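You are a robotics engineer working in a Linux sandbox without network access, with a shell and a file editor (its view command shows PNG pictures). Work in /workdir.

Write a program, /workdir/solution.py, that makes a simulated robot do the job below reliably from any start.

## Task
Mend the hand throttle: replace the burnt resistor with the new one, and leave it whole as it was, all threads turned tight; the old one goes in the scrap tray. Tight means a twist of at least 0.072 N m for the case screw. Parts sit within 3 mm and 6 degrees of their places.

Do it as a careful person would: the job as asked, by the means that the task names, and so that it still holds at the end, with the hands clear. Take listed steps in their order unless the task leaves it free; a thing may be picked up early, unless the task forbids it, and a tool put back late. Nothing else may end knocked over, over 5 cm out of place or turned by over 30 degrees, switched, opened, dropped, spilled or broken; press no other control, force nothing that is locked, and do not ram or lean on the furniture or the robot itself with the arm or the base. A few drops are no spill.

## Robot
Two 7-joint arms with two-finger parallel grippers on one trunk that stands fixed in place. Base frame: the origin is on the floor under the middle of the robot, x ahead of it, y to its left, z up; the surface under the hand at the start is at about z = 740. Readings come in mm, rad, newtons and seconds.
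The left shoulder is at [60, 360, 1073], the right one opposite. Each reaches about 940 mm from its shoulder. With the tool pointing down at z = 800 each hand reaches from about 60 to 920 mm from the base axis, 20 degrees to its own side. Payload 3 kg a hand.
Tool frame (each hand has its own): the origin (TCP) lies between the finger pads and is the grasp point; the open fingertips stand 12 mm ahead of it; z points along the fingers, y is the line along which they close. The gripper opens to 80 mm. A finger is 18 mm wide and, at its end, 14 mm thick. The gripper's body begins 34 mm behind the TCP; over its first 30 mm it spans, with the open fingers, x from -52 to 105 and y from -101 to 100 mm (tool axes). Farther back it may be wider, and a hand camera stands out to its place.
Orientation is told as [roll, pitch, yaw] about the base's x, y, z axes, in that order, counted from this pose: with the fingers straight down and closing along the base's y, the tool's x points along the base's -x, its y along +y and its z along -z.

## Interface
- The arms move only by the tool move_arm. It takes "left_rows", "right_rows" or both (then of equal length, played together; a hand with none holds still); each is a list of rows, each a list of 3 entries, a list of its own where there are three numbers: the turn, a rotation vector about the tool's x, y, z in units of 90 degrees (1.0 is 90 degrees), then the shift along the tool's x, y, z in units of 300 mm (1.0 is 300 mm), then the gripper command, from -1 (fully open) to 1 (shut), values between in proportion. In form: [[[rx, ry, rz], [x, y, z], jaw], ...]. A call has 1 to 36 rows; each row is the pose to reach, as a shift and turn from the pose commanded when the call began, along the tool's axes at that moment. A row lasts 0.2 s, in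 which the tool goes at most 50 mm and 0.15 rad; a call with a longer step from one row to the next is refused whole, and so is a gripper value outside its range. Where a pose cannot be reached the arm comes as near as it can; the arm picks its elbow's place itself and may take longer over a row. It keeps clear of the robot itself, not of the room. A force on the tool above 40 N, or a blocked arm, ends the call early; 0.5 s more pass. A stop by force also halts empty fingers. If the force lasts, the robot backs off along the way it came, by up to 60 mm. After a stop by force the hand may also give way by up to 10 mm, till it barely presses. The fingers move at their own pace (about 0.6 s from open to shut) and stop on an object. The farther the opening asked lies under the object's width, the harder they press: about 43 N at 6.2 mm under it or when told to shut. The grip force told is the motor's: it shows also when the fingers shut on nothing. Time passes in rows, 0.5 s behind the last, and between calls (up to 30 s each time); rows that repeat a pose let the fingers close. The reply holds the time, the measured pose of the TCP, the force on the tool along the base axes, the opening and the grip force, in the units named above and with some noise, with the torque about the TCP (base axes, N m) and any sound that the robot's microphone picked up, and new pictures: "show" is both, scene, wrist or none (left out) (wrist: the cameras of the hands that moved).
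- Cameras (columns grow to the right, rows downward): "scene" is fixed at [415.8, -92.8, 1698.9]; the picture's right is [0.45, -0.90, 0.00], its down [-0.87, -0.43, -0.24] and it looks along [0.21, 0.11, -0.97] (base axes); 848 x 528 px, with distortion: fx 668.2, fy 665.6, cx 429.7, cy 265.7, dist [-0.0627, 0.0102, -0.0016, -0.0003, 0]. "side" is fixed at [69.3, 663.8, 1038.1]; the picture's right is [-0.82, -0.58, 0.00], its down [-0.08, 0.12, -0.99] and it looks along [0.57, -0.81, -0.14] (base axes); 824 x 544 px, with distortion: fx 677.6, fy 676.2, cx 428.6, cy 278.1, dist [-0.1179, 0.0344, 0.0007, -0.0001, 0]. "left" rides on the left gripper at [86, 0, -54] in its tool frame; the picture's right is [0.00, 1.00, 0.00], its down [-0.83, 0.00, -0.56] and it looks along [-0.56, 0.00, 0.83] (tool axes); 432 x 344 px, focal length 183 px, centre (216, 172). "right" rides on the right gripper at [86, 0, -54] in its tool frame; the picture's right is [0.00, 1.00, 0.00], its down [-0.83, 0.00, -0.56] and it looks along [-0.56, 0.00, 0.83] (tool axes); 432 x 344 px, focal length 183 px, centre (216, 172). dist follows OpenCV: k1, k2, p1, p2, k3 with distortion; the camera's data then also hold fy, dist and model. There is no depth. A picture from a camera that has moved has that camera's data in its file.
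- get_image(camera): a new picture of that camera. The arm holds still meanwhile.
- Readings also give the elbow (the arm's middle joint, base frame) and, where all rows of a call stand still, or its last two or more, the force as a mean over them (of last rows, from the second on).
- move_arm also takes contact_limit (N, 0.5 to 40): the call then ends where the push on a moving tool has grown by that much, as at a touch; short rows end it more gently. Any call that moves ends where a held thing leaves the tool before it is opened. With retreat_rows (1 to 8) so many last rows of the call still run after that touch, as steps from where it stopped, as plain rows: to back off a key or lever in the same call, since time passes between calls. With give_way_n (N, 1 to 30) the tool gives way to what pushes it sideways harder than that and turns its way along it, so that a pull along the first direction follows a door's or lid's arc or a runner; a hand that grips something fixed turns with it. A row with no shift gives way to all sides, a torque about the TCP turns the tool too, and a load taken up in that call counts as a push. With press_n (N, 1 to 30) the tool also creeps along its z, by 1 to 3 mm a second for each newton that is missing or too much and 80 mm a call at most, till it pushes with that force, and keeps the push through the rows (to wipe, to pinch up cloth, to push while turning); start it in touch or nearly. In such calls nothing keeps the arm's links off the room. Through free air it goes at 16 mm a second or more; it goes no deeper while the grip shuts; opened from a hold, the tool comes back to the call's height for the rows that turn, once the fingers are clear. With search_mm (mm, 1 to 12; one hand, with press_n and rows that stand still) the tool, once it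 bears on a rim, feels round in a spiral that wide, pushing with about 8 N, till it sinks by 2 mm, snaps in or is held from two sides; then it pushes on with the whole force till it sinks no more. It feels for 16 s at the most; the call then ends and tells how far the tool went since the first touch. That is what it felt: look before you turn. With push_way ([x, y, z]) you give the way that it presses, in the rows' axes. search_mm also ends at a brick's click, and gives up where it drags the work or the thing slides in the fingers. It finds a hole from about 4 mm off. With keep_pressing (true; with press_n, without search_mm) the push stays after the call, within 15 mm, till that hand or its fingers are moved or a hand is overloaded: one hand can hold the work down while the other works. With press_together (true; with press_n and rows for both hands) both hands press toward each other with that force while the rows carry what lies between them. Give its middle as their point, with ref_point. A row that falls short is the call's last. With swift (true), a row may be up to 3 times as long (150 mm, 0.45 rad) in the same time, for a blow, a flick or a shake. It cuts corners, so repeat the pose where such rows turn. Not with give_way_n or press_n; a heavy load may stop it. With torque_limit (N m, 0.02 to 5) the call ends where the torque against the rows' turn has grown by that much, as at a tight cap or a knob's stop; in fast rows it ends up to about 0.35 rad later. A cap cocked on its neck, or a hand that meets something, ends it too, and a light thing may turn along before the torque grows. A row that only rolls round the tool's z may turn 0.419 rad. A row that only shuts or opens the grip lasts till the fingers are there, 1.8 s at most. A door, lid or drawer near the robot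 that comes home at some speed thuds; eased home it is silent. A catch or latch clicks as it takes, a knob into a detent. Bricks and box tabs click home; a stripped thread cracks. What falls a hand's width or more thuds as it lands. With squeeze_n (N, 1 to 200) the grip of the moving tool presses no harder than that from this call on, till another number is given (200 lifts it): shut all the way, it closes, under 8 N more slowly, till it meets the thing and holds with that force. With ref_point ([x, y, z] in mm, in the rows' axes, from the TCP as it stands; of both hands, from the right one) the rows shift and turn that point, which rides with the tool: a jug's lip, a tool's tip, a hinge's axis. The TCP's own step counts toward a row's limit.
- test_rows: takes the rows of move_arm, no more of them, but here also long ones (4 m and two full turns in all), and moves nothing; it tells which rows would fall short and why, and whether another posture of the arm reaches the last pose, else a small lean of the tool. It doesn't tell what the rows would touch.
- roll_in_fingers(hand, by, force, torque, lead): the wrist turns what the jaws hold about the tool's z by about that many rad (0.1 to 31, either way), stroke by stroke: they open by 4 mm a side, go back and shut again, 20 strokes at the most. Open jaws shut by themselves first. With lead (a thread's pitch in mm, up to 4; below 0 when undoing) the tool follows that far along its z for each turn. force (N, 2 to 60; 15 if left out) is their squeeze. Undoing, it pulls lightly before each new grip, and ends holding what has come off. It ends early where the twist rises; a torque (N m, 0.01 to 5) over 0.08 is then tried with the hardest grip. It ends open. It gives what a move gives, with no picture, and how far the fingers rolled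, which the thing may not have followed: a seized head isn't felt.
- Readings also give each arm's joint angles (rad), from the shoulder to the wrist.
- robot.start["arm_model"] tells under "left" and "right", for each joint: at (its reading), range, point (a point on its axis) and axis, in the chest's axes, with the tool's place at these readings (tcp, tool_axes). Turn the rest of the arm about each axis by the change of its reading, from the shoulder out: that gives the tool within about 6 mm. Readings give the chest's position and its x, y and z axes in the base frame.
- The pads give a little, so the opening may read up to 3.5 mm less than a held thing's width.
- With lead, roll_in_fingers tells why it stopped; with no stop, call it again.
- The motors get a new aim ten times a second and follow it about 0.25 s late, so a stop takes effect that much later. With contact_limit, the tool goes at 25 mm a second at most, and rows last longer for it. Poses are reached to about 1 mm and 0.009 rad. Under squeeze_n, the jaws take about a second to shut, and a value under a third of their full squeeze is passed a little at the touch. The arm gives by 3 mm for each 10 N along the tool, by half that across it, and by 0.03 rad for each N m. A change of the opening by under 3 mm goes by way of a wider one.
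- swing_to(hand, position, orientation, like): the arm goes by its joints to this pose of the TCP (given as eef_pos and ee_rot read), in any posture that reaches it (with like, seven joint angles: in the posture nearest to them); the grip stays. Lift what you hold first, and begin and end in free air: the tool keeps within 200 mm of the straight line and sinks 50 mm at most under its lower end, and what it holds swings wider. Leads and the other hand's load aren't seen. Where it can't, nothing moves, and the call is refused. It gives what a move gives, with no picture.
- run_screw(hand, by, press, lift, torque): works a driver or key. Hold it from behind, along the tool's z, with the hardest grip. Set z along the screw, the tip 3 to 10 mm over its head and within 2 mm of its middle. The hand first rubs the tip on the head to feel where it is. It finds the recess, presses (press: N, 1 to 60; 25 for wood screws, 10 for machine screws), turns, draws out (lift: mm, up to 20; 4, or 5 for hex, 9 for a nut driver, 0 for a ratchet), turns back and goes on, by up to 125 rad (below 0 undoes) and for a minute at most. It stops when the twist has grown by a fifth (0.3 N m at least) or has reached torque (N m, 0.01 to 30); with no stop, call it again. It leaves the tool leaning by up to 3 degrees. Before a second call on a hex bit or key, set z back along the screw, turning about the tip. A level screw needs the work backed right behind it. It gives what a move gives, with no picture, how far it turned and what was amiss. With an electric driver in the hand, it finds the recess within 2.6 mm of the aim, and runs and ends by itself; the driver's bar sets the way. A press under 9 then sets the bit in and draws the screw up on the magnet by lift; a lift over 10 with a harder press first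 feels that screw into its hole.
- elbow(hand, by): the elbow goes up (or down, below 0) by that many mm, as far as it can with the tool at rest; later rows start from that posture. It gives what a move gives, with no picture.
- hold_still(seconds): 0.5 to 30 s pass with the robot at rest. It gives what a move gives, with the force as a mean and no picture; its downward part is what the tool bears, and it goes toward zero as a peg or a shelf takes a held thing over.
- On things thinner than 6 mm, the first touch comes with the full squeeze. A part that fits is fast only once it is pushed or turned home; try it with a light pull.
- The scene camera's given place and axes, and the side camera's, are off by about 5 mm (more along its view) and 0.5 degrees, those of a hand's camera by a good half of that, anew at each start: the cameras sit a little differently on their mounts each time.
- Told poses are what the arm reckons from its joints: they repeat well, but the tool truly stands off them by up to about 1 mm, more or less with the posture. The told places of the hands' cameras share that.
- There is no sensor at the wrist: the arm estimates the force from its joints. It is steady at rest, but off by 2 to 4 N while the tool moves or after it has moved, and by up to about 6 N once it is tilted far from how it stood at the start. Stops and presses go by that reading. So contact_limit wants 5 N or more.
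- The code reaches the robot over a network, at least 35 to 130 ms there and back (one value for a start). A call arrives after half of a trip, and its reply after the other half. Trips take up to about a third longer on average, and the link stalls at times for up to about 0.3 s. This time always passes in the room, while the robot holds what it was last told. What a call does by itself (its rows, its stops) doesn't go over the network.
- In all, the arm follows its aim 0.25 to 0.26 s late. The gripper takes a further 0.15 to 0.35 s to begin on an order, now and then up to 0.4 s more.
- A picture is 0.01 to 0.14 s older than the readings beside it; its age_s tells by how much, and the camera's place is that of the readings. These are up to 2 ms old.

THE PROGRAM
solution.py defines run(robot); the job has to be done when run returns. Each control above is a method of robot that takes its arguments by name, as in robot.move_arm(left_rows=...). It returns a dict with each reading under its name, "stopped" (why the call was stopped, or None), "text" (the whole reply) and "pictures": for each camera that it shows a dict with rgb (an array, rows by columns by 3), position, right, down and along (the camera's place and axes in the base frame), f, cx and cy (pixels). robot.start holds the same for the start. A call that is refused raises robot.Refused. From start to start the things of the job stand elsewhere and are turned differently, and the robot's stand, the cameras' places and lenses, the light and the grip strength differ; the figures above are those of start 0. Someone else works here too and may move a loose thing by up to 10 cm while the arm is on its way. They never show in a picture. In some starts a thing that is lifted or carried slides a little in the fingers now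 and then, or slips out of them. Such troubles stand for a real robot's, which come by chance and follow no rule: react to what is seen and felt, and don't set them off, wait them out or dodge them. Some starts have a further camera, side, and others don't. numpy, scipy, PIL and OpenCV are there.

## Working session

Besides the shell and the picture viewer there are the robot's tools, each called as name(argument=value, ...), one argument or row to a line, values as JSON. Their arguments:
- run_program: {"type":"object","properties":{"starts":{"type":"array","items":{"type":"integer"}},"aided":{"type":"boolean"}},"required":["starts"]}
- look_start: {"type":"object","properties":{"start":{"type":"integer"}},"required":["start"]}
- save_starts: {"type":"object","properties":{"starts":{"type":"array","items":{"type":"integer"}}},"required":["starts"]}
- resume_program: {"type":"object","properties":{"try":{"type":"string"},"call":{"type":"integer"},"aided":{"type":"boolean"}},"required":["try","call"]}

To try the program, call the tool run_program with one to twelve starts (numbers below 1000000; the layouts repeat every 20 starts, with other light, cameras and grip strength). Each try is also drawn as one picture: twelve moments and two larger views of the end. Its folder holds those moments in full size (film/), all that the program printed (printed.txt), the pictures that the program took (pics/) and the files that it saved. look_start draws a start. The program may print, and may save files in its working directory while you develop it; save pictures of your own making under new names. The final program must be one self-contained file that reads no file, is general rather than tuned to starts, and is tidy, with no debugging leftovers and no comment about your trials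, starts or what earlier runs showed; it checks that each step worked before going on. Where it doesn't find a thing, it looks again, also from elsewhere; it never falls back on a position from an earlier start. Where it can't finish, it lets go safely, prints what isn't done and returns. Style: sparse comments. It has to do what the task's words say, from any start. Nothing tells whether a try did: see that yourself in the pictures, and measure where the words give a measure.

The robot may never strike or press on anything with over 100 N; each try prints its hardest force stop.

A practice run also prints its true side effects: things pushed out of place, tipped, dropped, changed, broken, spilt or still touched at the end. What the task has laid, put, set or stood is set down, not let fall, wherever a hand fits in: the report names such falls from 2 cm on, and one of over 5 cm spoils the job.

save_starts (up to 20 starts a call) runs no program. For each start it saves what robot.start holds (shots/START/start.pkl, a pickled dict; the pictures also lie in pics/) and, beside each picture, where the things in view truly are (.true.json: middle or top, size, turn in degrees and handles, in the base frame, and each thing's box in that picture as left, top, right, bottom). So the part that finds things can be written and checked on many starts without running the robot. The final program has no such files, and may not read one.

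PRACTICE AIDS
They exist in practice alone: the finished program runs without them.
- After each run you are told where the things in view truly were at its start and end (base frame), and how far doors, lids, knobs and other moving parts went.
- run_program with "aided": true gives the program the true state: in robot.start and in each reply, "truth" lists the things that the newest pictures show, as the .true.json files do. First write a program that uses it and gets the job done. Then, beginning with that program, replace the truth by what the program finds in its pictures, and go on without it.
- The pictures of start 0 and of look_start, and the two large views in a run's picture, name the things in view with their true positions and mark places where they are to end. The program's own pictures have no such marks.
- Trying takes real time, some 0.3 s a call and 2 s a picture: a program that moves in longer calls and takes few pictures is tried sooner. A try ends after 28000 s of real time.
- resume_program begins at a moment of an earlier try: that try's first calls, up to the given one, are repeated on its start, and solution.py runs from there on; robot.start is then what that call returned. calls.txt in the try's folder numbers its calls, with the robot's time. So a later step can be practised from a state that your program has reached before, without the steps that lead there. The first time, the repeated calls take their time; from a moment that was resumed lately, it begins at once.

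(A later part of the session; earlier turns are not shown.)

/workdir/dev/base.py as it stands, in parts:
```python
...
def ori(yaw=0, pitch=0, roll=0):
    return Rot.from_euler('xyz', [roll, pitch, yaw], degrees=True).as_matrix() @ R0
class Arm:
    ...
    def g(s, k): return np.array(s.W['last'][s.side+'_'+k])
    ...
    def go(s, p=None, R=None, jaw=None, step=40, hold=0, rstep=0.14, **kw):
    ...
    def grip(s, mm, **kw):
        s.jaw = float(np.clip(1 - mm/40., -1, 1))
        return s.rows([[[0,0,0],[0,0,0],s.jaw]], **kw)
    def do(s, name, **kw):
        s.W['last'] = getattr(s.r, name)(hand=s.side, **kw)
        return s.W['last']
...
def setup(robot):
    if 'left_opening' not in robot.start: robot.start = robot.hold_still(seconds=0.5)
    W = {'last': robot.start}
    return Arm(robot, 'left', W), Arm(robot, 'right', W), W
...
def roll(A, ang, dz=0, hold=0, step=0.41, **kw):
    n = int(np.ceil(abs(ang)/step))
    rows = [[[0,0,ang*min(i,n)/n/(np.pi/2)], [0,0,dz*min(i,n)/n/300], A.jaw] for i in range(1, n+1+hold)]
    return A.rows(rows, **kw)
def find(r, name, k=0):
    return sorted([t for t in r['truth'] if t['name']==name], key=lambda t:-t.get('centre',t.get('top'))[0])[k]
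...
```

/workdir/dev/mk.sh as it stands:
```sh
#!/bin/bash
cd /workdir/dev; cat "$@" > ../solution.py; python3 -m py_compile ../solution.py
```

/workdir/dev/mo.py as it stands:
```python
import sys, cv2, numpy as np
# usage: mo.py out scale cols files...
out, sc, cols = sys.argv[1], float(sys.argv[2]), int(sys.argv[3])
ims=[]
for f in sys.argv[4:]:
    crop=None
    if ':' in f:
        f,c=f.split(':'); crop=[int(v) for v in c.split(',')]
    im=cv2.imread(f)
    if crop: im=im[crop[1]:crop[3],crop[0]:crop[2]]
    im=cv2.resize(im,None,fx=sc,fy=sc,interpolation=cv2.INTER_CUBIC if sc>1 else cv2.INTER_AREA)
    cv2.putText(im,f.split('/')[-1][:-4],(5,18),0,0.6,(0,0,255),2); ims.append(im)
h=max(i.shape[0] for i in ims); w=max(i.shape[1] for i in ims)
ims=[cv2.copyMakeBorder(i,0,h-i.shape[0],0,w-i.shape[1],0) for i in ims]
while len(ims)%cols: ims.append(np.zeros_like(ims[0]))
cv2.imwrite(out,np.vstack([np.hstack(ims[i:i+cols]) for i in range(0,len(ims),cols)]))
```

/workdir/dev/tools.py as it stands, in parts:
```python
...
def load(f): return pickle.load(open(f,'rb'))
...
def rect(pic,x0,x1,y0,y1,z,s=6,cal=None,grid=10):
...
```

run_program(
  starts=[1,13],
  aided=true,
)

```text
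start 1: the program ran to its end; ended at 56 s after 62 calls; force stops 0; side effects: none; picture: runs/015_start1/film.png
truly, at the start (base frame, mm): new resistor middle [546.0, -77.0, 752.0], turned -39.0 degrees; wiper trigger middle [625.0, 41.0, 760.0], turned -90.0 degrees; throttle cover middle [605.0, 21.0, 767.0], turned -90.0 degrees; case screw middle [627.0, 61.0, 771.0], turned -90.0 degrees; case screw middle [553.0, -8.0, 771.0], turned -90.0 degrees; scrap tray inside top [608.0, -213.0, 750.0], turned -20.0 degrees; stubby screwdriver middle [608.0, 321.0, 794.0], turned 76.0 degrees; scrap tray middle [608.0, -213.0, 757.0], turned -20.0 degrees; throttle work board middle [590.0, 25.0, 760.0], turned -90.0 degrees; throttle case middle [599.0, 21.0, 757.0], turned -90.0 degrees; throttle leaflet middle [906.0, 39.0, 873.0], turned -78.0 degrees
truly, at the end (base frame, mm): new resistor middle [547.0, -76.0, 752.0], turned -39.0 degrees; wiper trigger middle [627.0, 43.0, 760.0], turned -90.0 degrees; throttle cover middle [607.0, 22.0, 767.0], turned -90.0 degrees; case screw middle [629.0, 63.0, 771.0], turned -91.0 degrees; case screw middle [555.0, -6.0, 771.0], turned -90.0 degrees; scrap tray inside top [609.0, -212.0, 750.0], turned -20.0 degrees; throttle case middle [601.0, 22.0, 757.0], turned -90.0 degrees; throttle work board middle [591.0, 26.0, 760.0], turned -90.0 degrees; scrap tray middle [609.0, -212.0, 757.0], turned -20.0 degrees; stubby screwdriver middle [609.0, 322.0, 794.0], turned 57.0 degrees; throttle leaflet middle [906.0, 39.0, 873.0], turned -78.0 degrees
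 right t 6.2 p [ 501.  -140.   758.1] rot [ 0.    0.11 57.52] F [-10.3  -4.7  29. ] T [-110.   80.   70.] op 0.0 gf 18.6 stop None
sq 200 gf 24.1 op 7.8 1:0.2/2.3 2:0.9/2.8 3:0.9/3.6 4:1.2/6.7 5:2.0/7.9 6:2.0/9.3 7:2.1/10.3 8:2.3/12.4 9:2.5/12.6 10:3.4/13.6 None [629.0, 64.0, 771.0] [590.0, 26.0, 760.0] [-8.8 -5.1 28.6]
sq 200 gf 24.3 op 7.8 1:-0.0/0.7 2:1.0/0.7 3:1.9/0.0 4:2.8/1.5 5:3.0/4.1 6:3.0/4.5 7:3.0/5.3 8:3.0/6.3 9:3.0/8.9 10:3.1/9.9 None [627.0, 60.0, 771.0] [591.0, 26.0, 760.0] [-9.5 -5.  29.9]
sq 12 gf 13.2 op 7.8 1:0.1/2.9 2:2.0/2.5 3:2.4/3.0 4:3.2/4.5 5:3.5/7.0 6:4.0/6.1 7:4.2/7.3 8:4.4/8.3 9:5.6/8.5 10:6.4/8.5 None [629.0, 64.0, 771.0] [591.0, 26.0, 760.0] [-7.5 -4.2 30. ]

start 13: the program ran to its end; ended at 63 s after 62 calls; force stops 0; side effects: none; picture: runs/015_start13/film.png
truly, at the start (base frame, mm): new resistor middle [706.0, -107.0, 752.0], turned 137.0 degrees; wiper trigger middle [625.0, 41.0, 760.0], turned -90.0 degrees; throttle cover middle [605.0, 21.0, 767.0], turned -90.0 degrees; case screw middle [627.0, 61.0, 771.0], turned -90.0 degrees; case screw middle [553.0, -8.0, 771.0], turned -90.0 degrees; burnt resistor middle [661.0, 25.0, 760.0], turned -90.0 degrees; scrap tray inside top [669.0, -220.0, 750.0], turned -86.0 degrees; scrap tray middle [669.0, -220.0, 757.0], turned -86.0 degrees; stubby screwdriver middle [608.0, 321.0, 794.0], turned 76.0 degrees; throttle work board middle [590.0, 25.0, 760.0], turned -90.0 degrees; throttle case middle [599.0, 21.0, 757.0], turned -90.0 degrees
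truly, at the end (base frame, mm): new resistor middle [707.0, -106.0, 752.0], turned 137.0 degrees; wiper trigger middle [627.0, 42.0, 760.0], turned -90.0 degrees; throttle cover middle [607.0, 22.0, 767.0], turned -90.0 degrees; case screw middle [629.0, 63.0, 771.0], turned -91.0 degrees; case screw middle [555.0, -6.0, 771.0], turned -90.0 degrees; burnt resistor middle [663.0, 27.0, 760.0], turned -90.0 degrees; scrap tray inside top [670.0, -219.0, 750.0], turned -86.0 degrees; throttle case middle [601.0, 22.0, 757.0], turned -90.0 degrees; throttle work board middle [591.0, 26.0, 760.0], turned -90.0 degrees; scrap tray middle [670.0, -219.0, 757.0], turned -86.0 degrees; stubby screwdriver middle [609.0, 322.0, 794.0], turned 57.0 degrees; throttle leaflet middle [899.0, 2.0, 873.0], turned -91.0 degrees
 right t 6.3 p [ 500.5 -139.3  758.1] rot [-0.11 -0.11 57.58] F [-8.8 -5.1 31.1] T [-90. 220. -80.] op 0.0 gf 22.1 stop None
sq 200 gf 27.8 op 7.4 1:0.0/1.8 2:0.5/2.9 3:0.9/3.5 4:1.0/4.9 5:1.0/7.6 6:1.1/9.2 7:1.2/8.8 8:1.3/11.0 9:1.5/12.3 10:1.7/13.6 None [629.0, 62.0, 771.0] [591.0, 26.0, 760.0] [-7.2 -3.8 29.5]
sq 200 gf 27.6 op 7.4 1:1.3/1.2 2:2.6/1.9 3:2.8/3.5 4:3.0/3.6 5:3.1/6.6 6:3.1/7.5 7:3.4/9.2 8:3.4/9.4 9:3.6/11.4 10:3.7/13.6 None [627.0, 59.0, 773.0] [591.0, 26.0, 760.0] [-6.4 -4.  29.4]
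sq 12 gf 18.1 op 7.8 1:1.3/-1.1 2:2.3/-0.6 3:2.7/1.1 4:2.8/2.6 5:3.1/4.6 6:3.6/6.0 7:3.7/6.9 8:3.9/7.8 9:4.1/9.6 10:4.3/11.5 None [629.0, 63.0, 771.0] [591.0, 26.0, 760.0] [-4.4 -3.  28. ]
```

```bash
cd /workdir/dev
cat > e15.py <<'E'
def run(robot):
    L, R, W = setup(robot)
    s=np.array(find(robot.start,'case screw')['centre']); x,y=s[:2]
    R.go([480,-250,985], ori(0))
    L.go([x,y,830], ori(0), jaw=0.6)
    L.go([x,y,788.3], ori(0), hold=1);L.go([x,y,788.3], ori(0), hold=1)
    def ang():
        q=robot.get_image(camera='left'); return find(q,'case screw')['yaw']-find(q,'throttle case')['yaw']
    for T in (0.02,0.035,0.05,0.06,0.072,0.08,0.09,0.12):
        L.grip(0, squeeze_n=200); gf=L.g('grip_force'); roll(L,-0.7); L.grip(15); a0=ang()
        r=L.do('roll_in_fingers', by=1.6, force=60, lead=0.8, torque=T)
        print('gf',gf,'T',T,'a0',a0,'a',ang(),[l[:40] for l in r['text'].split('\n') if l.startswith(('fingers','strokes','stopped'))], r['clock'])
        L.go([x,y,788.3], ori(0), hold=1, rstep=0.4)
E
./mk.sh base.py e15.py
```

```text
(no output)
```

run_program(
  starts=[0,1,13,12],
  aided=true,
)

```text
start 0: the program ran to its end; ended at 159 s after 60 calls; force stops 0; side effects: none; picture: runs/016_start0/film.png
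truly, at the start (base frame, mm): new resistor middle [652.0, -21.0, 752.0], turned -127.0 degrees; wiper trigger middle [575.0, 91.0, 760.0], turned -90.0 degrees; throttle cover middle [555.0, 70.0, 767.0], turned -90.0 degrees; case screw middle [577.0, 111.0, 771.0], turned -90.0 degrees; case screw middle [503.0, 42.0, 771.0], turned -90.0 degrees; burnt resistor middle [611.0, 75.0, 760.0], turned -90.0 degrees; scrap tray inside top [596.0, -167.0, 750.0], turned -37.0 degrees; stubby screwdriver middle [559.0, 371.0, 794.0], turned 76.0 degrees; scrap tray middle [596.0, -167.0, 757.0], turned -37.0 degrees; throttle work board middle [540.0, 75.0, 760.0], turned -90.0 degrees; throttle case middle [549.0, 70.0, 757.0], turned -90.0 degrees
truly, at the end (base frame, mm): new resistor middle [652.0, -21.0, 753.0], turned -127.0 degrees; wiper trigger middle [575.0, 90.0, 760.0], turned -84.0 degrees; throttle cover middle [555.0, 70.0, 767.0], turned -90.0 degrees; case screw middle [577.0, 110.0, 771.0], turned -105.0 degrees; case screw middle [503.0, 41.0, 771.0], turned -90.0 degrees; scrap tray inside top [596.0, -167.0, 750.0], turned -37.0 degrees; throttle case middle [549.0, 70.0, 757.0], turned -90.0 degrees; throttle work board middle [540.0, 75.0, 760.0], turned -90.0 degrees; stubby screwdriver middle [558.0, 371.0, 794.0], turned 58.0 degrees; scrap tray middle [596.0, -167.0, 757.0], turned -37.0 degrees; throttle leaflet middle [887.0, -9.0, 873.0], turned -85.0 degrees
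gf 42.6 T 0.02 a0 39.0 a 21.0 ['fingers rolled: 0.157', 'strokes: 2', 'stopped: the twist at the wrist rose to '] 22.9
gf 43.3 T 0.035 a0 61.0 a 1.0 ['fingers rolled: 0.733', 'strokes: 2', 'stopped: the twist at the wrist rose to '] 42.3
gf 43.3 T 0.05 a0 40.0 a 3.0 ['fingers rolled: 0.663', 'strokes: 2', 'stopped: the twist at the wrist rose to '] 62.0
gf 42.7 T 0.06 a0 43.0 a -2.0 ['fingers rolled: 0.559', 'strokes: 2', 'stopped: the twist at the wrist rose to '] 81.2
gf 42.6 T 0.072 a0 37.0 a -6.0 ['fingers rolled: 0.681', 'strokes: 2', 'stopped: the twist at the wrist rose to '] 100.8
gf 42.5 T 0.08 a0 35.0 a -8.0 ['fingers rolled: 0.681', 'strokes: 2', 'stopped: the twist at the wrist rose to '] 120.2
gf 42.9 T 0.09 a0 30.0 a -9.0 ['fingers rolled: 0.663', 'strokes: 2', 'stopped: the twist at the wrist rose to '] 139.5
gf 43.3 T 0.12 a0 13.0 a -15.0 ['fingers rolled: 0.384', 'strokes: 2', 'stopped: the twist at the wrist rose to '] 157.6

start 1: the program ran to its end; ended at 164 s after 60 calls; force stops 0; side effects: none; picture: runs/016_start1/film.png
truly, at the start (base frame, mm): new resistor middle [546.0, -77.0, 752.0], turned -39.0 degrees; wiper trigger middle [625.0, 41.0, 760.0], turned -90.0 degrees; throttle cover middle [605.0, 21.0, 767.0], turned -90.0 degrees; case screw middle [627.0, 61.0, 771.0], turned -90.0 degrees; case screw middle [553.0, -8.0, 771.0], turned -90.0 degrees; scrap tray inside top [608.0, -213.0, 750.0], turned -20.0 degrees; stubby screwdriver middle [608.0, 321.0, 794.0], turned 76.0 degrees; scrap tray middle [608.0, -213.0, 757.0], turned -20.0 degrees; throttle work board middle [590.0, 25.0, 760.0], turned -90.0 degrees; throttle case middle [599.0, 21.0, 757.0], turned -90.0 degrees; throttle leaflet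 middle [906.0, 39.0, 873.0], turned -78.0 degrees
truly, at the end (base frame, mm): new resistor middle [546.0, -77.0, 753.0], turned -39.0 degrees; wiper trigger middle [623.0, 40.0, 760.0], turned -88.0 degrees; throttle cover middle [603.0, 20.0, 767.0], turned -92.0 degrees; case screw middle [626.0, 60.0, 771.0], turned -98.0 degrees; case screw middle [550.0, -6.0, 771.0], turned -92.0 degrees; scrap tray inside top [608.0, -213.0, 750.0], turned -20.0 degrees; throttle case middle [597.0, 21.0, 757.0], turned -92.0 degrees; throttle work board middle [590.0, 25.0, 760.0], turned -90.0 degrees; stubby screwdriver middle [608.0, 321.0, 794.0], turned 57.0 degrees; scrap tray middle [608.0, -213.0, 757.0], turned -20.0 degrees; throttle leaflet middle [906.0, 39.0, 873.0], turned -78.0 degrees
gf 23.9 T 0.02 a0 38.0 a 19.0 ['fingers rolled: 0.349', 'strokes: 2', 'stopped: the twist at the wrist rose to '] 23.3
gf 23.9 T 0.035 a0 58.0 a 6.0 ['fingers rolled: 1.169', 'strokes: 4', 'stopped: the twist at the wrist rose to '] 52.5
gf 23.9 T 0.05 a0 46.0 a -5.0 ['fingers rolled: 1.1', 'strokes: 3', 'stopped: the twist at the wrist rose to '] 73.7
gf 24.5 T 0.06 a0 11.0 a -2.0 ['fingers rolled: 0.209', 'strokes: 2', 'stopped: the twist at the wrist rose to '] 91.8
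gf 24.0 T 0.072 a0 34.0 a -7.0 ['fingers rolled: 1.606', 'strokes: 3'] 114.2
gf 24.2 T 0.08 a0 11.0 a -5.0 ['fingers rolled: 1.606', 'strokes: 3'] 136.4
gf 24.4 T 0.09 a0 11.0 a -7.0 ['fingers rolled: 1.606', 'strokes: 2'] 149.5
gf 24.3 T 0.12 a0 -4.0 a -6.0 ['fingers rolled: 1.606', 'strokes: 2'] 162.5

start 13: the program ran to its end; ended at 166 s after 60 calls; force stops 0; side effects: none; picture: runs/016_start13/film.png
truly, at the start (base frame, mm): new resistor middle [706.0, -107.0, 752.0], turned 137.0 degrees; wiper trigger middle [625.0, 41.0, 760.0], turned -90.0 degrees; throttle cover middle [605.0, 21.0, 767.0], turned -90.0 degrees; case screw middle [627.0, 61.0, 771.0], turned -90.0 degrees; case screw middle [553.0, -8.0, 771.0], turned -90.0 degrees; burnt resistor middle [661.0, 25.0, 760.0], turned -90.0 degrees; scrap tray inside top [669.0, -220.0, 750.0], turned -86.0 degrees; scrap tray middle [669.0, -220.0, 757.0], turned -86.0 degrees; stubby screwdriver middle [608.0, 321.0, 794.0], turned 76.0 degrees; throttle work board middle [590.0, 25.0, 760.0], turned -90.0 degrees; throttle case middle [599.0, 21.0, 757.0], turned -90.0 degrees
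truly, at the end (base frame, mm): new resistor middle [706.0, -107.0, 753.0], turned 137.0 degrees; wiper trigger middle [624.0, 39.0, 760.0], turned -90.0 degrees; throttle cover middle [603.0, 20.0, 767.0], turned -92.0 degrees; case screw middle [626.0, 60.0, 771.0], turned -105.0 degrees; case screw middle [550.0, -7.0, 771.0], turned -92.0 degrees; burnt resistor middle [659.0, 22.0, 760.0], turned -92.0 degrees; scrap tray inside top [669.0, -220.0, 750.0], turned -86.0 degrees; throttle case middle [597.0, 20.0, 757.0], turned -92.0 degrees; throttle work board middle [590.0, 25.0, 760.0], turned -90.0 degrees; stubby screwdriver middle [608.0, 321.0, 794.0], turned 58.0 degrees; throttle leaflet middle [899.0, 2.0, 873.0], turned -91.0 degrees; scrap tray middle [669.0, -220.0, 757.0], turned -86.0 degrees
gf 28.0 T 0.02 a0 40.0 a 13.0 ['fingers rolled: 0.209', 'strokes: 2', 'stopped: the twist at the wrist rose to '] 23.3
gf 28.5 T 0.035 a0 52.0 a 2.0 ['fingers rolled: 0.559', 'strokes: 2', 'stopped: the twist at the wrist rose to '] 43.3
gf 27.5 T 0.05 a0 40.0 a 3.0 ['fingers rolled: 0.663', 'strokes: 2', 'stopped: the twist at the wrist rose to '] 62.5
gf 28.2 T 0.06 a0 41.0 a -2.0 ['fingers rolled: 0.559', 'strokes: 2', 'stopped: the twist at the wrist rose to '] 82.0
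gf 27.9 T 0.072 a0 38.0 a -5.0 ['fingers rolled: 0.559', 'strokes: 2', 'stopped: the twist at the wrist rose to '] 101.5
gf 28.3 T 0.08 a0 34.0 a -8.0 ['fingers rolled: 0.559', 'strokes: 2', 'stopped: the twist at the wrist rose to '] 121.3
gf 27.7 T 0.09 a0 14.0 a -9.0 ['fingers rolled: 0.209', 'strokes: 2', 'stopped: the twist at the wrist rose to '] 139.8
gf 28.3 T 0.12 a0 13.0 a -13.0 ['fingers rolled: 1.606', 'strokes: 3'] 163.7

start 12: the program ran to its end; ended at 150 s after 60 calls; force stops 0; side effects: none; picture: runs/016_start12/film.png
truly, at the start (base frame, mm): new resistor middle [628.0, 198.0, 752.0], turned 151.0 degrees; wiper trigger middle [625.0, 91.0, 760.0], turned -90.0 degrees; throttle cover middle [605.0, 70.0, 767.0], turned -90.0 degrees; case screw middle [627.0, 111.0, 771.0], turned -90.0 degrees; case screw middle [553.0, 42.0, 771.0], turned -90.0 degrees; burnt resistor middle [661.0, 75.0, 760.0], turned -90.0 degrees; scrap tray inside top [580.0, -210.0, 750.0], turned -90.0 degrees; stubby screwdriver middle [609.0, 371.0, 794.0], turned 76.0 degrees; scrap tray middle [580.0, -210.0, 757.0], turned -90.0 degrees; throttle case middle [599.0, 70.0, 757.0], turned -90.0 degrees; throttle work board middle [590.0, 75.0, 760.0], turned -90.0 degrees; throttle leaflet middle [875.0, 129.0, 873.0], turned -90.0 degrees
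truly, at the end (base frame, mm): new resistor middle [628.0, 198.0, 753.0], turned 151.0 degrees; wiper trigger middle [624.0, 89.0, 760.0], turned -89.0 degrees; throttle cover middle [603.0, 70.0, 767.0], turned -92.0 degrees; case screw middle [626.0, 110.0, 771.0], turned -106.0 degrees; case screw middle [550.0, 43.0, 771.0], turned -92.0 degrees; scrap tray inside top [580.0, -210.0, 750.0], turned -90.0 degrees; throttle case middle [597.0, 70.0, 757.0], turned -92.0 degrees; throttle work board middle [590.0, 75.0, 760.0], turned -90.0 degrees; throttle leaflet middle [875.0, 129.0, 873.0], turned -90.0 degrees; scrap tray middle [580.0, -210.0, 757.0], turned -90.0 degrees; stubby screwdriver middle [608.0, 371.0, 794.0], turned 59.0 degrees
gf 35.3 T 0.02 a0 39.0 a 37.0 ['fingers rolled: 0.035', 'strokes: 2', 'stopped: the twist at the wrist rose to '] 22.7
gf 34.1 T 0.035 a0 77.0 a 9.0 ['fingers rolled: 1.1', 'strokes: 3', 'stopped: the twist at the wrist rose to '] 42.5
gf 35.3 T 0.05 a0 47.0 a -4.0 ['fingers rolled: 0.559', 'strokes: 2', 'stopped: the twist at the wrist rose to '] 61.9
gf 35.1 T 0.06 a0 36.0 a -2.0 ['fingers rolled: 0.768', 'strokes: 2', 'stopped: the twist at the wrist rose to '] 81.3
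gf 35.0 T 0.072 a0 37.0 a -6.0 ['fingers rolled: 0.681', 'strokes: 2', 'stopped: the twist at the wrist rose to '] 100.7
gf 35.0 T 0.08 a0 13.0 a -11.0 ['fingers rolled: 0.209', 'strokes: 2', 'stopped: the twist at the wrist rose to '] 118.1
gf 34.5 T 0.09 a0 12.0 a -11.0 ['fingers rolled: 0.209', 'strokes: 2', 'stopped: the twist at the wrist rose to '] 135.6
gf 34.7 T 0.12 a0 13.0 a -14.0 ['fingers rolled: 1.606', 'strokes: 2'] 148.5
```

```bash
cd /workdir
python3 dev/mo.py m0.png 6 2 runs/002_start0/a2.png:90,215,170,285 runs/010_start0/m0.png:150,215,280,285;  ls runs/003_start0 runs/004_start0; python3 dev/mo.py m1.png 1.2 3 runs/002_start0/a{7,8,9}.png runs/003_start0/b*.png runs/004_start0/c{0,1}.png
```

```text
runs/003_start0:
b0.pkl
b0.png
b1.pkl
b1.png
b2.pkl
b2.png
b3.pkl
b3.png
b4.pkl
b4.png
b5.pkl
b5.png
b6.pkl
b6.png
b7.pkl
b7.png
calls.txt
film
film.png
pics
printed.txt
solution.py

runs/004_start0:
c0.pkl
c0.png
c00.pkl
c00.png
c1.pkl
c1.png
c2.pkl
c2.png
c3.pkl
c3.png
c4.pkl
c4.png
calls.txt
film
film.png
pics
printed.txt
solution.py
```

View /workdir/m0.png

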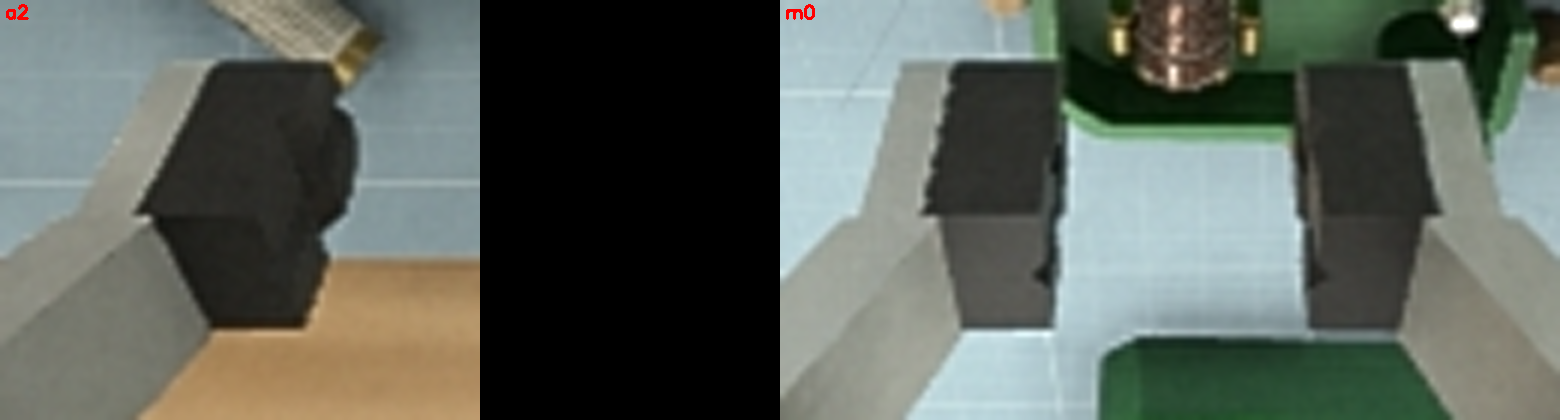

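View /workdir/m1.png

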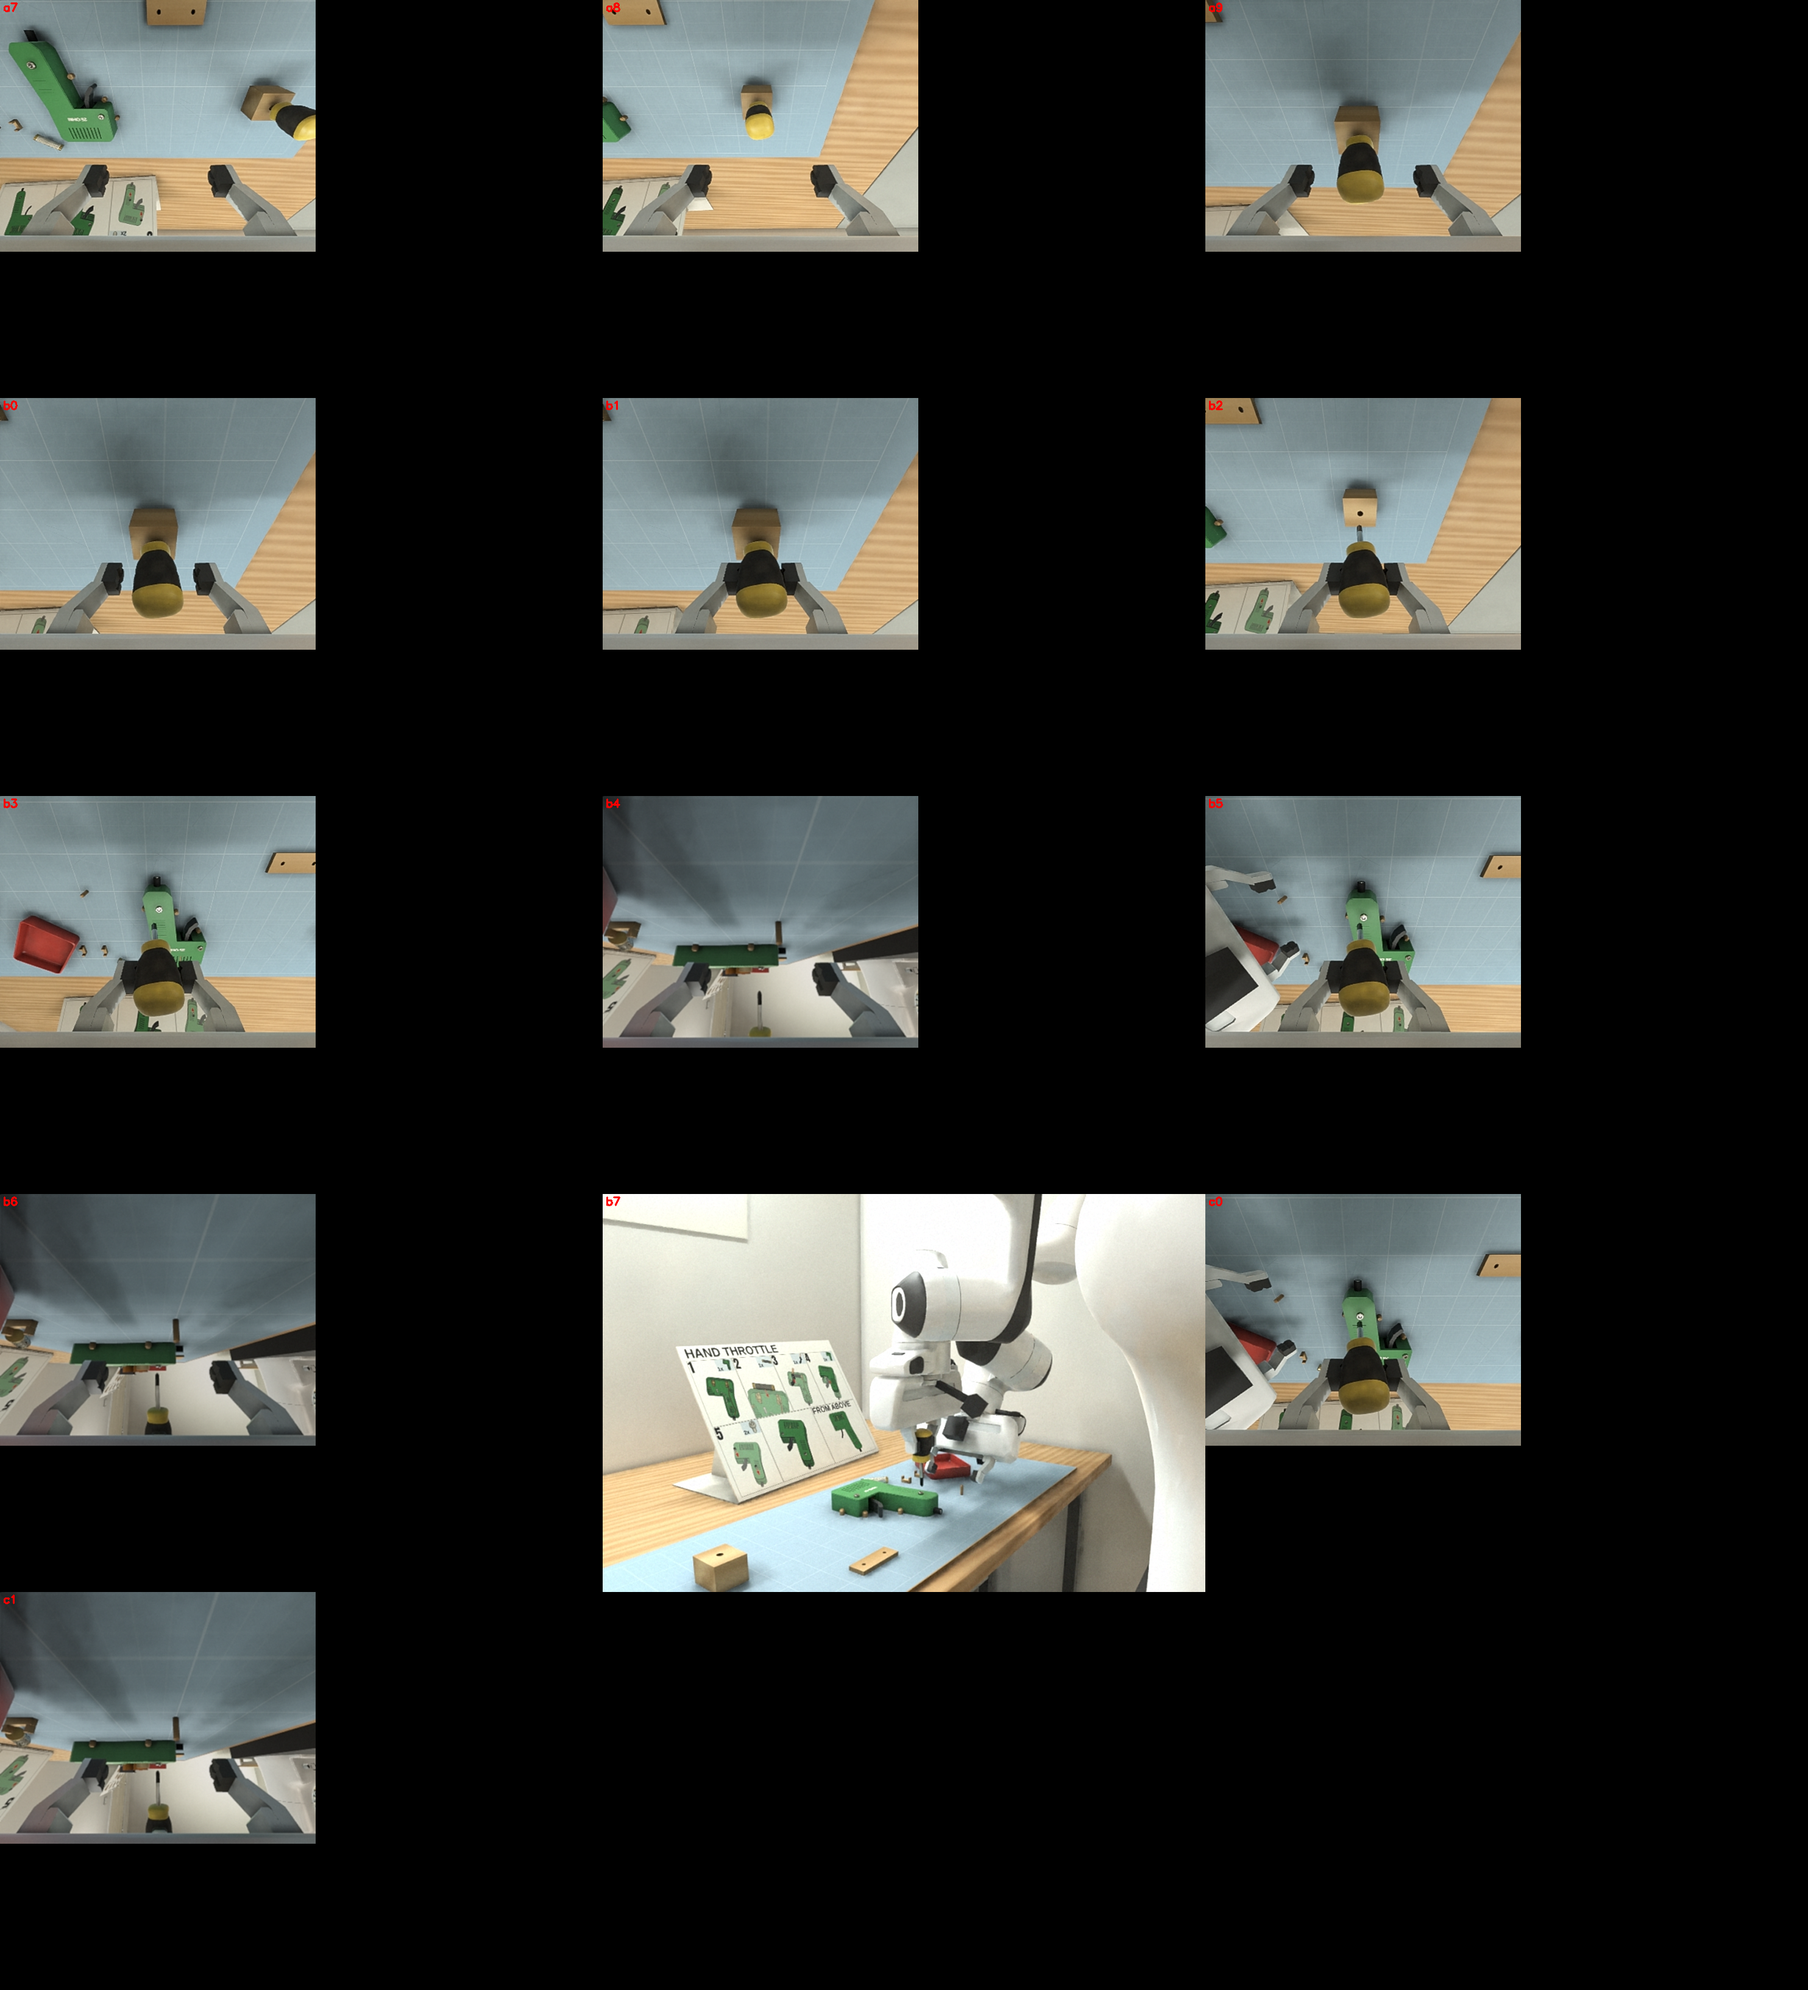

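```bash
cd /workdir
python3 dev/mo.py m0.png 0.75 5 $(for i in $(seq 0 19); do echo shots/$i/pics/000_left.png; done); python3 - <<'E'
import json,glob,pickle,numpy as np
for s in range(20):
    T={}
    for f in glob.glob(f'shots/{s}/pics/*.true.json'):
        for t in json.load(open(f))['things']: T[t['name']]=t
    st=pickle.load(open(f'shots/{s}/start.pkl','rb'))
    b=np.array(T['throttle work board']['centre']); l=T.get('throttle leaflet')
    p=st['pictures']['left']; q=st['pictures']['right']
    print(s, l and (np.array(l['centre'])[:2]-b[:2], l['yaw'], l['size']), p['rgb'].shape, p['f'],p['cx'],p['cy'],p.get('dist'), q['f'], [k for k in st['pictures']])
print(p.keys())
print(st['arm_model']['left'])
E
```

```text
0 None (344, 432, 3) 183.0 216.0 172.0 None 183.0 ['scene', 'right', 'left', 'side']
1 (array([316.,  14.]), -78.0, [420.0, 193.0, 265.0]) (344, 432, 3) 183.0 216.0 172.0 None 183.0 ['scene', 'right', 'left', 'side']
2 (array([304., -64.]), -85.0, [420.0, 193.0, 265.0]) (344, 432, 3) 183.0 216.0 172.0 None 183.0 ['scene', 'right', 'left', 'side']
3 None (344, 432, 3) 183.0 216.0 172.0 None 183.0 ['scene', 'right', 'left', 'side']
4 None (344, 432, 3) 183.0 216.0 172.0 None 183.0 ['scene', 'right', 'left', 'side']
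5 None (344, 432, 3) 183.0 216.0 172.0 None 183.0 ['scene', 'right', 'left', 'side']
6 None (344, 432, 3) 183.0 216.0 172.0 None 183.0 ['scene', 'right', 'left', 'side']
7 None (344, 432, 3) 183.0 216.0 172.0 None 183.0 ['scene', 'right', 'left', 'side']
8 None (344, 432, 3) 183.0 216.0 172.0 None 183.0 ['scene', 'right', 'left', 'side']
9 (array([318., -23.]), -94.0, [420.0, 193.0, 265.0]) (344, 432, 3) 183.0 216.0 172.0 None 183.0 ['scene', 'right', 'left', 'side']
10 (array([ 354., -101.]), -103.0, [420.0, 193.0, 265.0]) (344, 432, 3) 183.0 216.0 172.0 None 183.0 ['scene', 'right', 'left', 'side']
11 (array([311., -85.]), -80.0, [420.0, 193.0, 265.0]) (344, 432, 3) 183.0 216.0 172.0 None 183.0 ['scene', 'right', 'left', 'side']
12 (array([285.,  54.]), -90.0, [420.0, 193.0, 265.0]) (344, 432, 3) 183.0 216.0 172.0 None 183.0 ['scene', 'right', 'left', 'side']
13 None (344, 432, 3) 183.0 216.0 172.0 None 183.0 ['scene', 'right', 'left', 'side']
14 None (344, 432, 3) 183.0 216.0 172.0 None 183.0 ['scene', 'right', 'left', 'side']
15 (array([ 333., -122.]), -77.0, [420.0, 193.0, 265.0]) (344, 432, 3) 183.0 216.0 172.0 None 183.0 ['scene', 'right', 'left', 'side']
16 None (344, 432, 3) 183.0 216.0 172.0 None 183.0 ['scene', 'right', 'left', 'side']
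17 None (344, 432, 3) 183.0 216.0 172.0 None 183.0 ['scene', 'right', 'left', 'side']
18 None (344, 432, 3) 183.0 216.0 172.0 None 183.0 ['scene', 'right', 'left', 'side']
19 None (344, 432, 3) 183.0 216.0 172.0 None 183.0 ['scene', 'right', 'left', 'side']
dict_keys(['position', 'right', 'down', 'along', 'f', 'cx', 'cy', 'age_s', 'rgb'])
{'at': [0.20176, 0.05463, 0.0932, 2.19301, -0.00733, 0.89413, 0.29985], 'range': [[-2.86234, 2.86234], [-1.72788, 1.72788], [-2.86234, 2.86234], [0.10472, 3.03687], [-2.86234, 2.86234], [-0.57596, 3.12414], [-3.64774, 2.07694]], 'point': [[60.0, 360.0, 0.0], [60.0, 360.0, 0.0], [76.9, 356.5, 315.5], [155.7, 332.6, 311.0], [491.4, 229.7, 134.9], [491.4, 229.7, 134.9], [575.5, 203.8, 27.9]], 'axis': [[0.0, 0.0, -1.0], [0.2004, 0.9797, 0.0], [-0.0535, 0.0109, -0.9985], [0.2906, 0.9568, -0.0051], [-0.7451, 0.2296, 0.6262], [0.295, 0.9555, 0.0007], [-0.0003, -0.0006, 1.0]], 'slides': [False, False, False, False, False, False, False], 'tcp': [575.5, 203.9, -72.1], 'tool_axes': [[-1.0, -0.0004, -0.0003], [-0.0004, 1.0, 0.0006], [0.0003, 0.0006, -1.0]]}
```

View /workdir/m0.png

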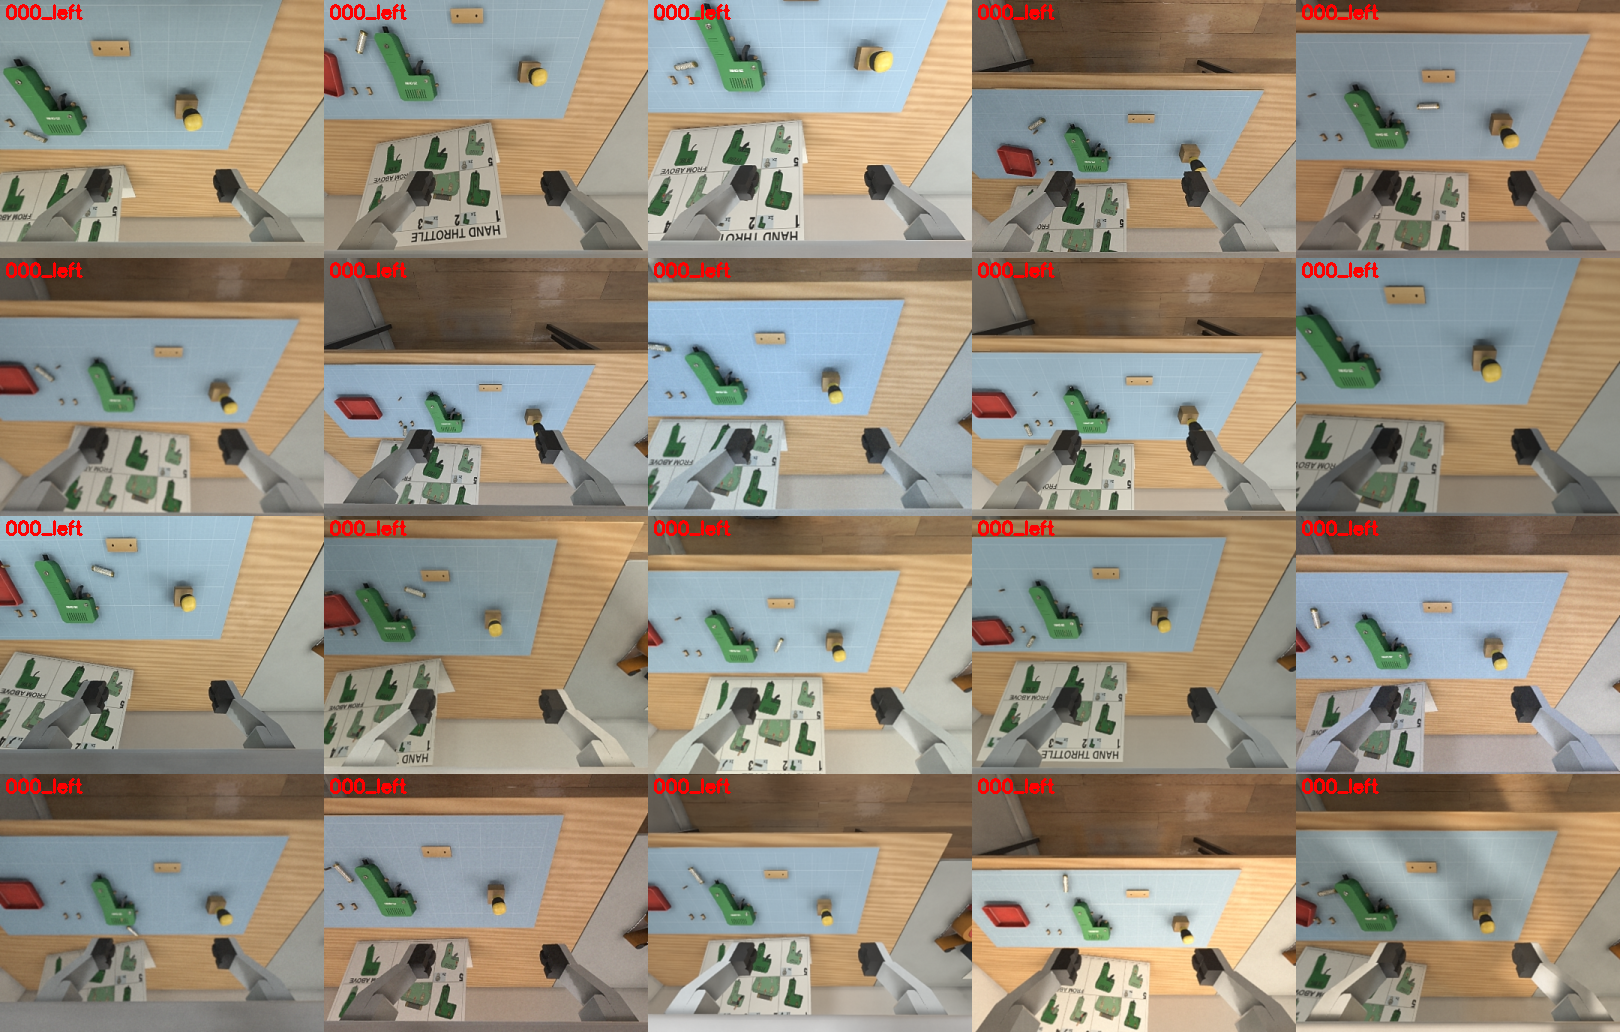

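```bash
cd /workdir/dev; python3 - <<'E'
from tools import *
a=load('../runs/002_start0/a3.pkl'); print(a['p'],a['pic']['position'],a['pic']['along'])
im=rect(a['pic'],465,645,10,135,775,s=6)
b=load('../runs/008_start0/j0.pkl'); print(b['p'],b['pic']['position'],b['pic']['along'])
im2=rect(b['pic'],465,645,10,135,766,s=6)
cv2.imwrite('../m0.png',np.hstack([im,im2]))
E
```

```text
[600.1  69.7 830.4] [559.6  69.6 924. ] [ 0. -0. -1.]
[649.6  79.6 799.7] [609.4  79.3 893.7] [-0. -0. -1.]
```

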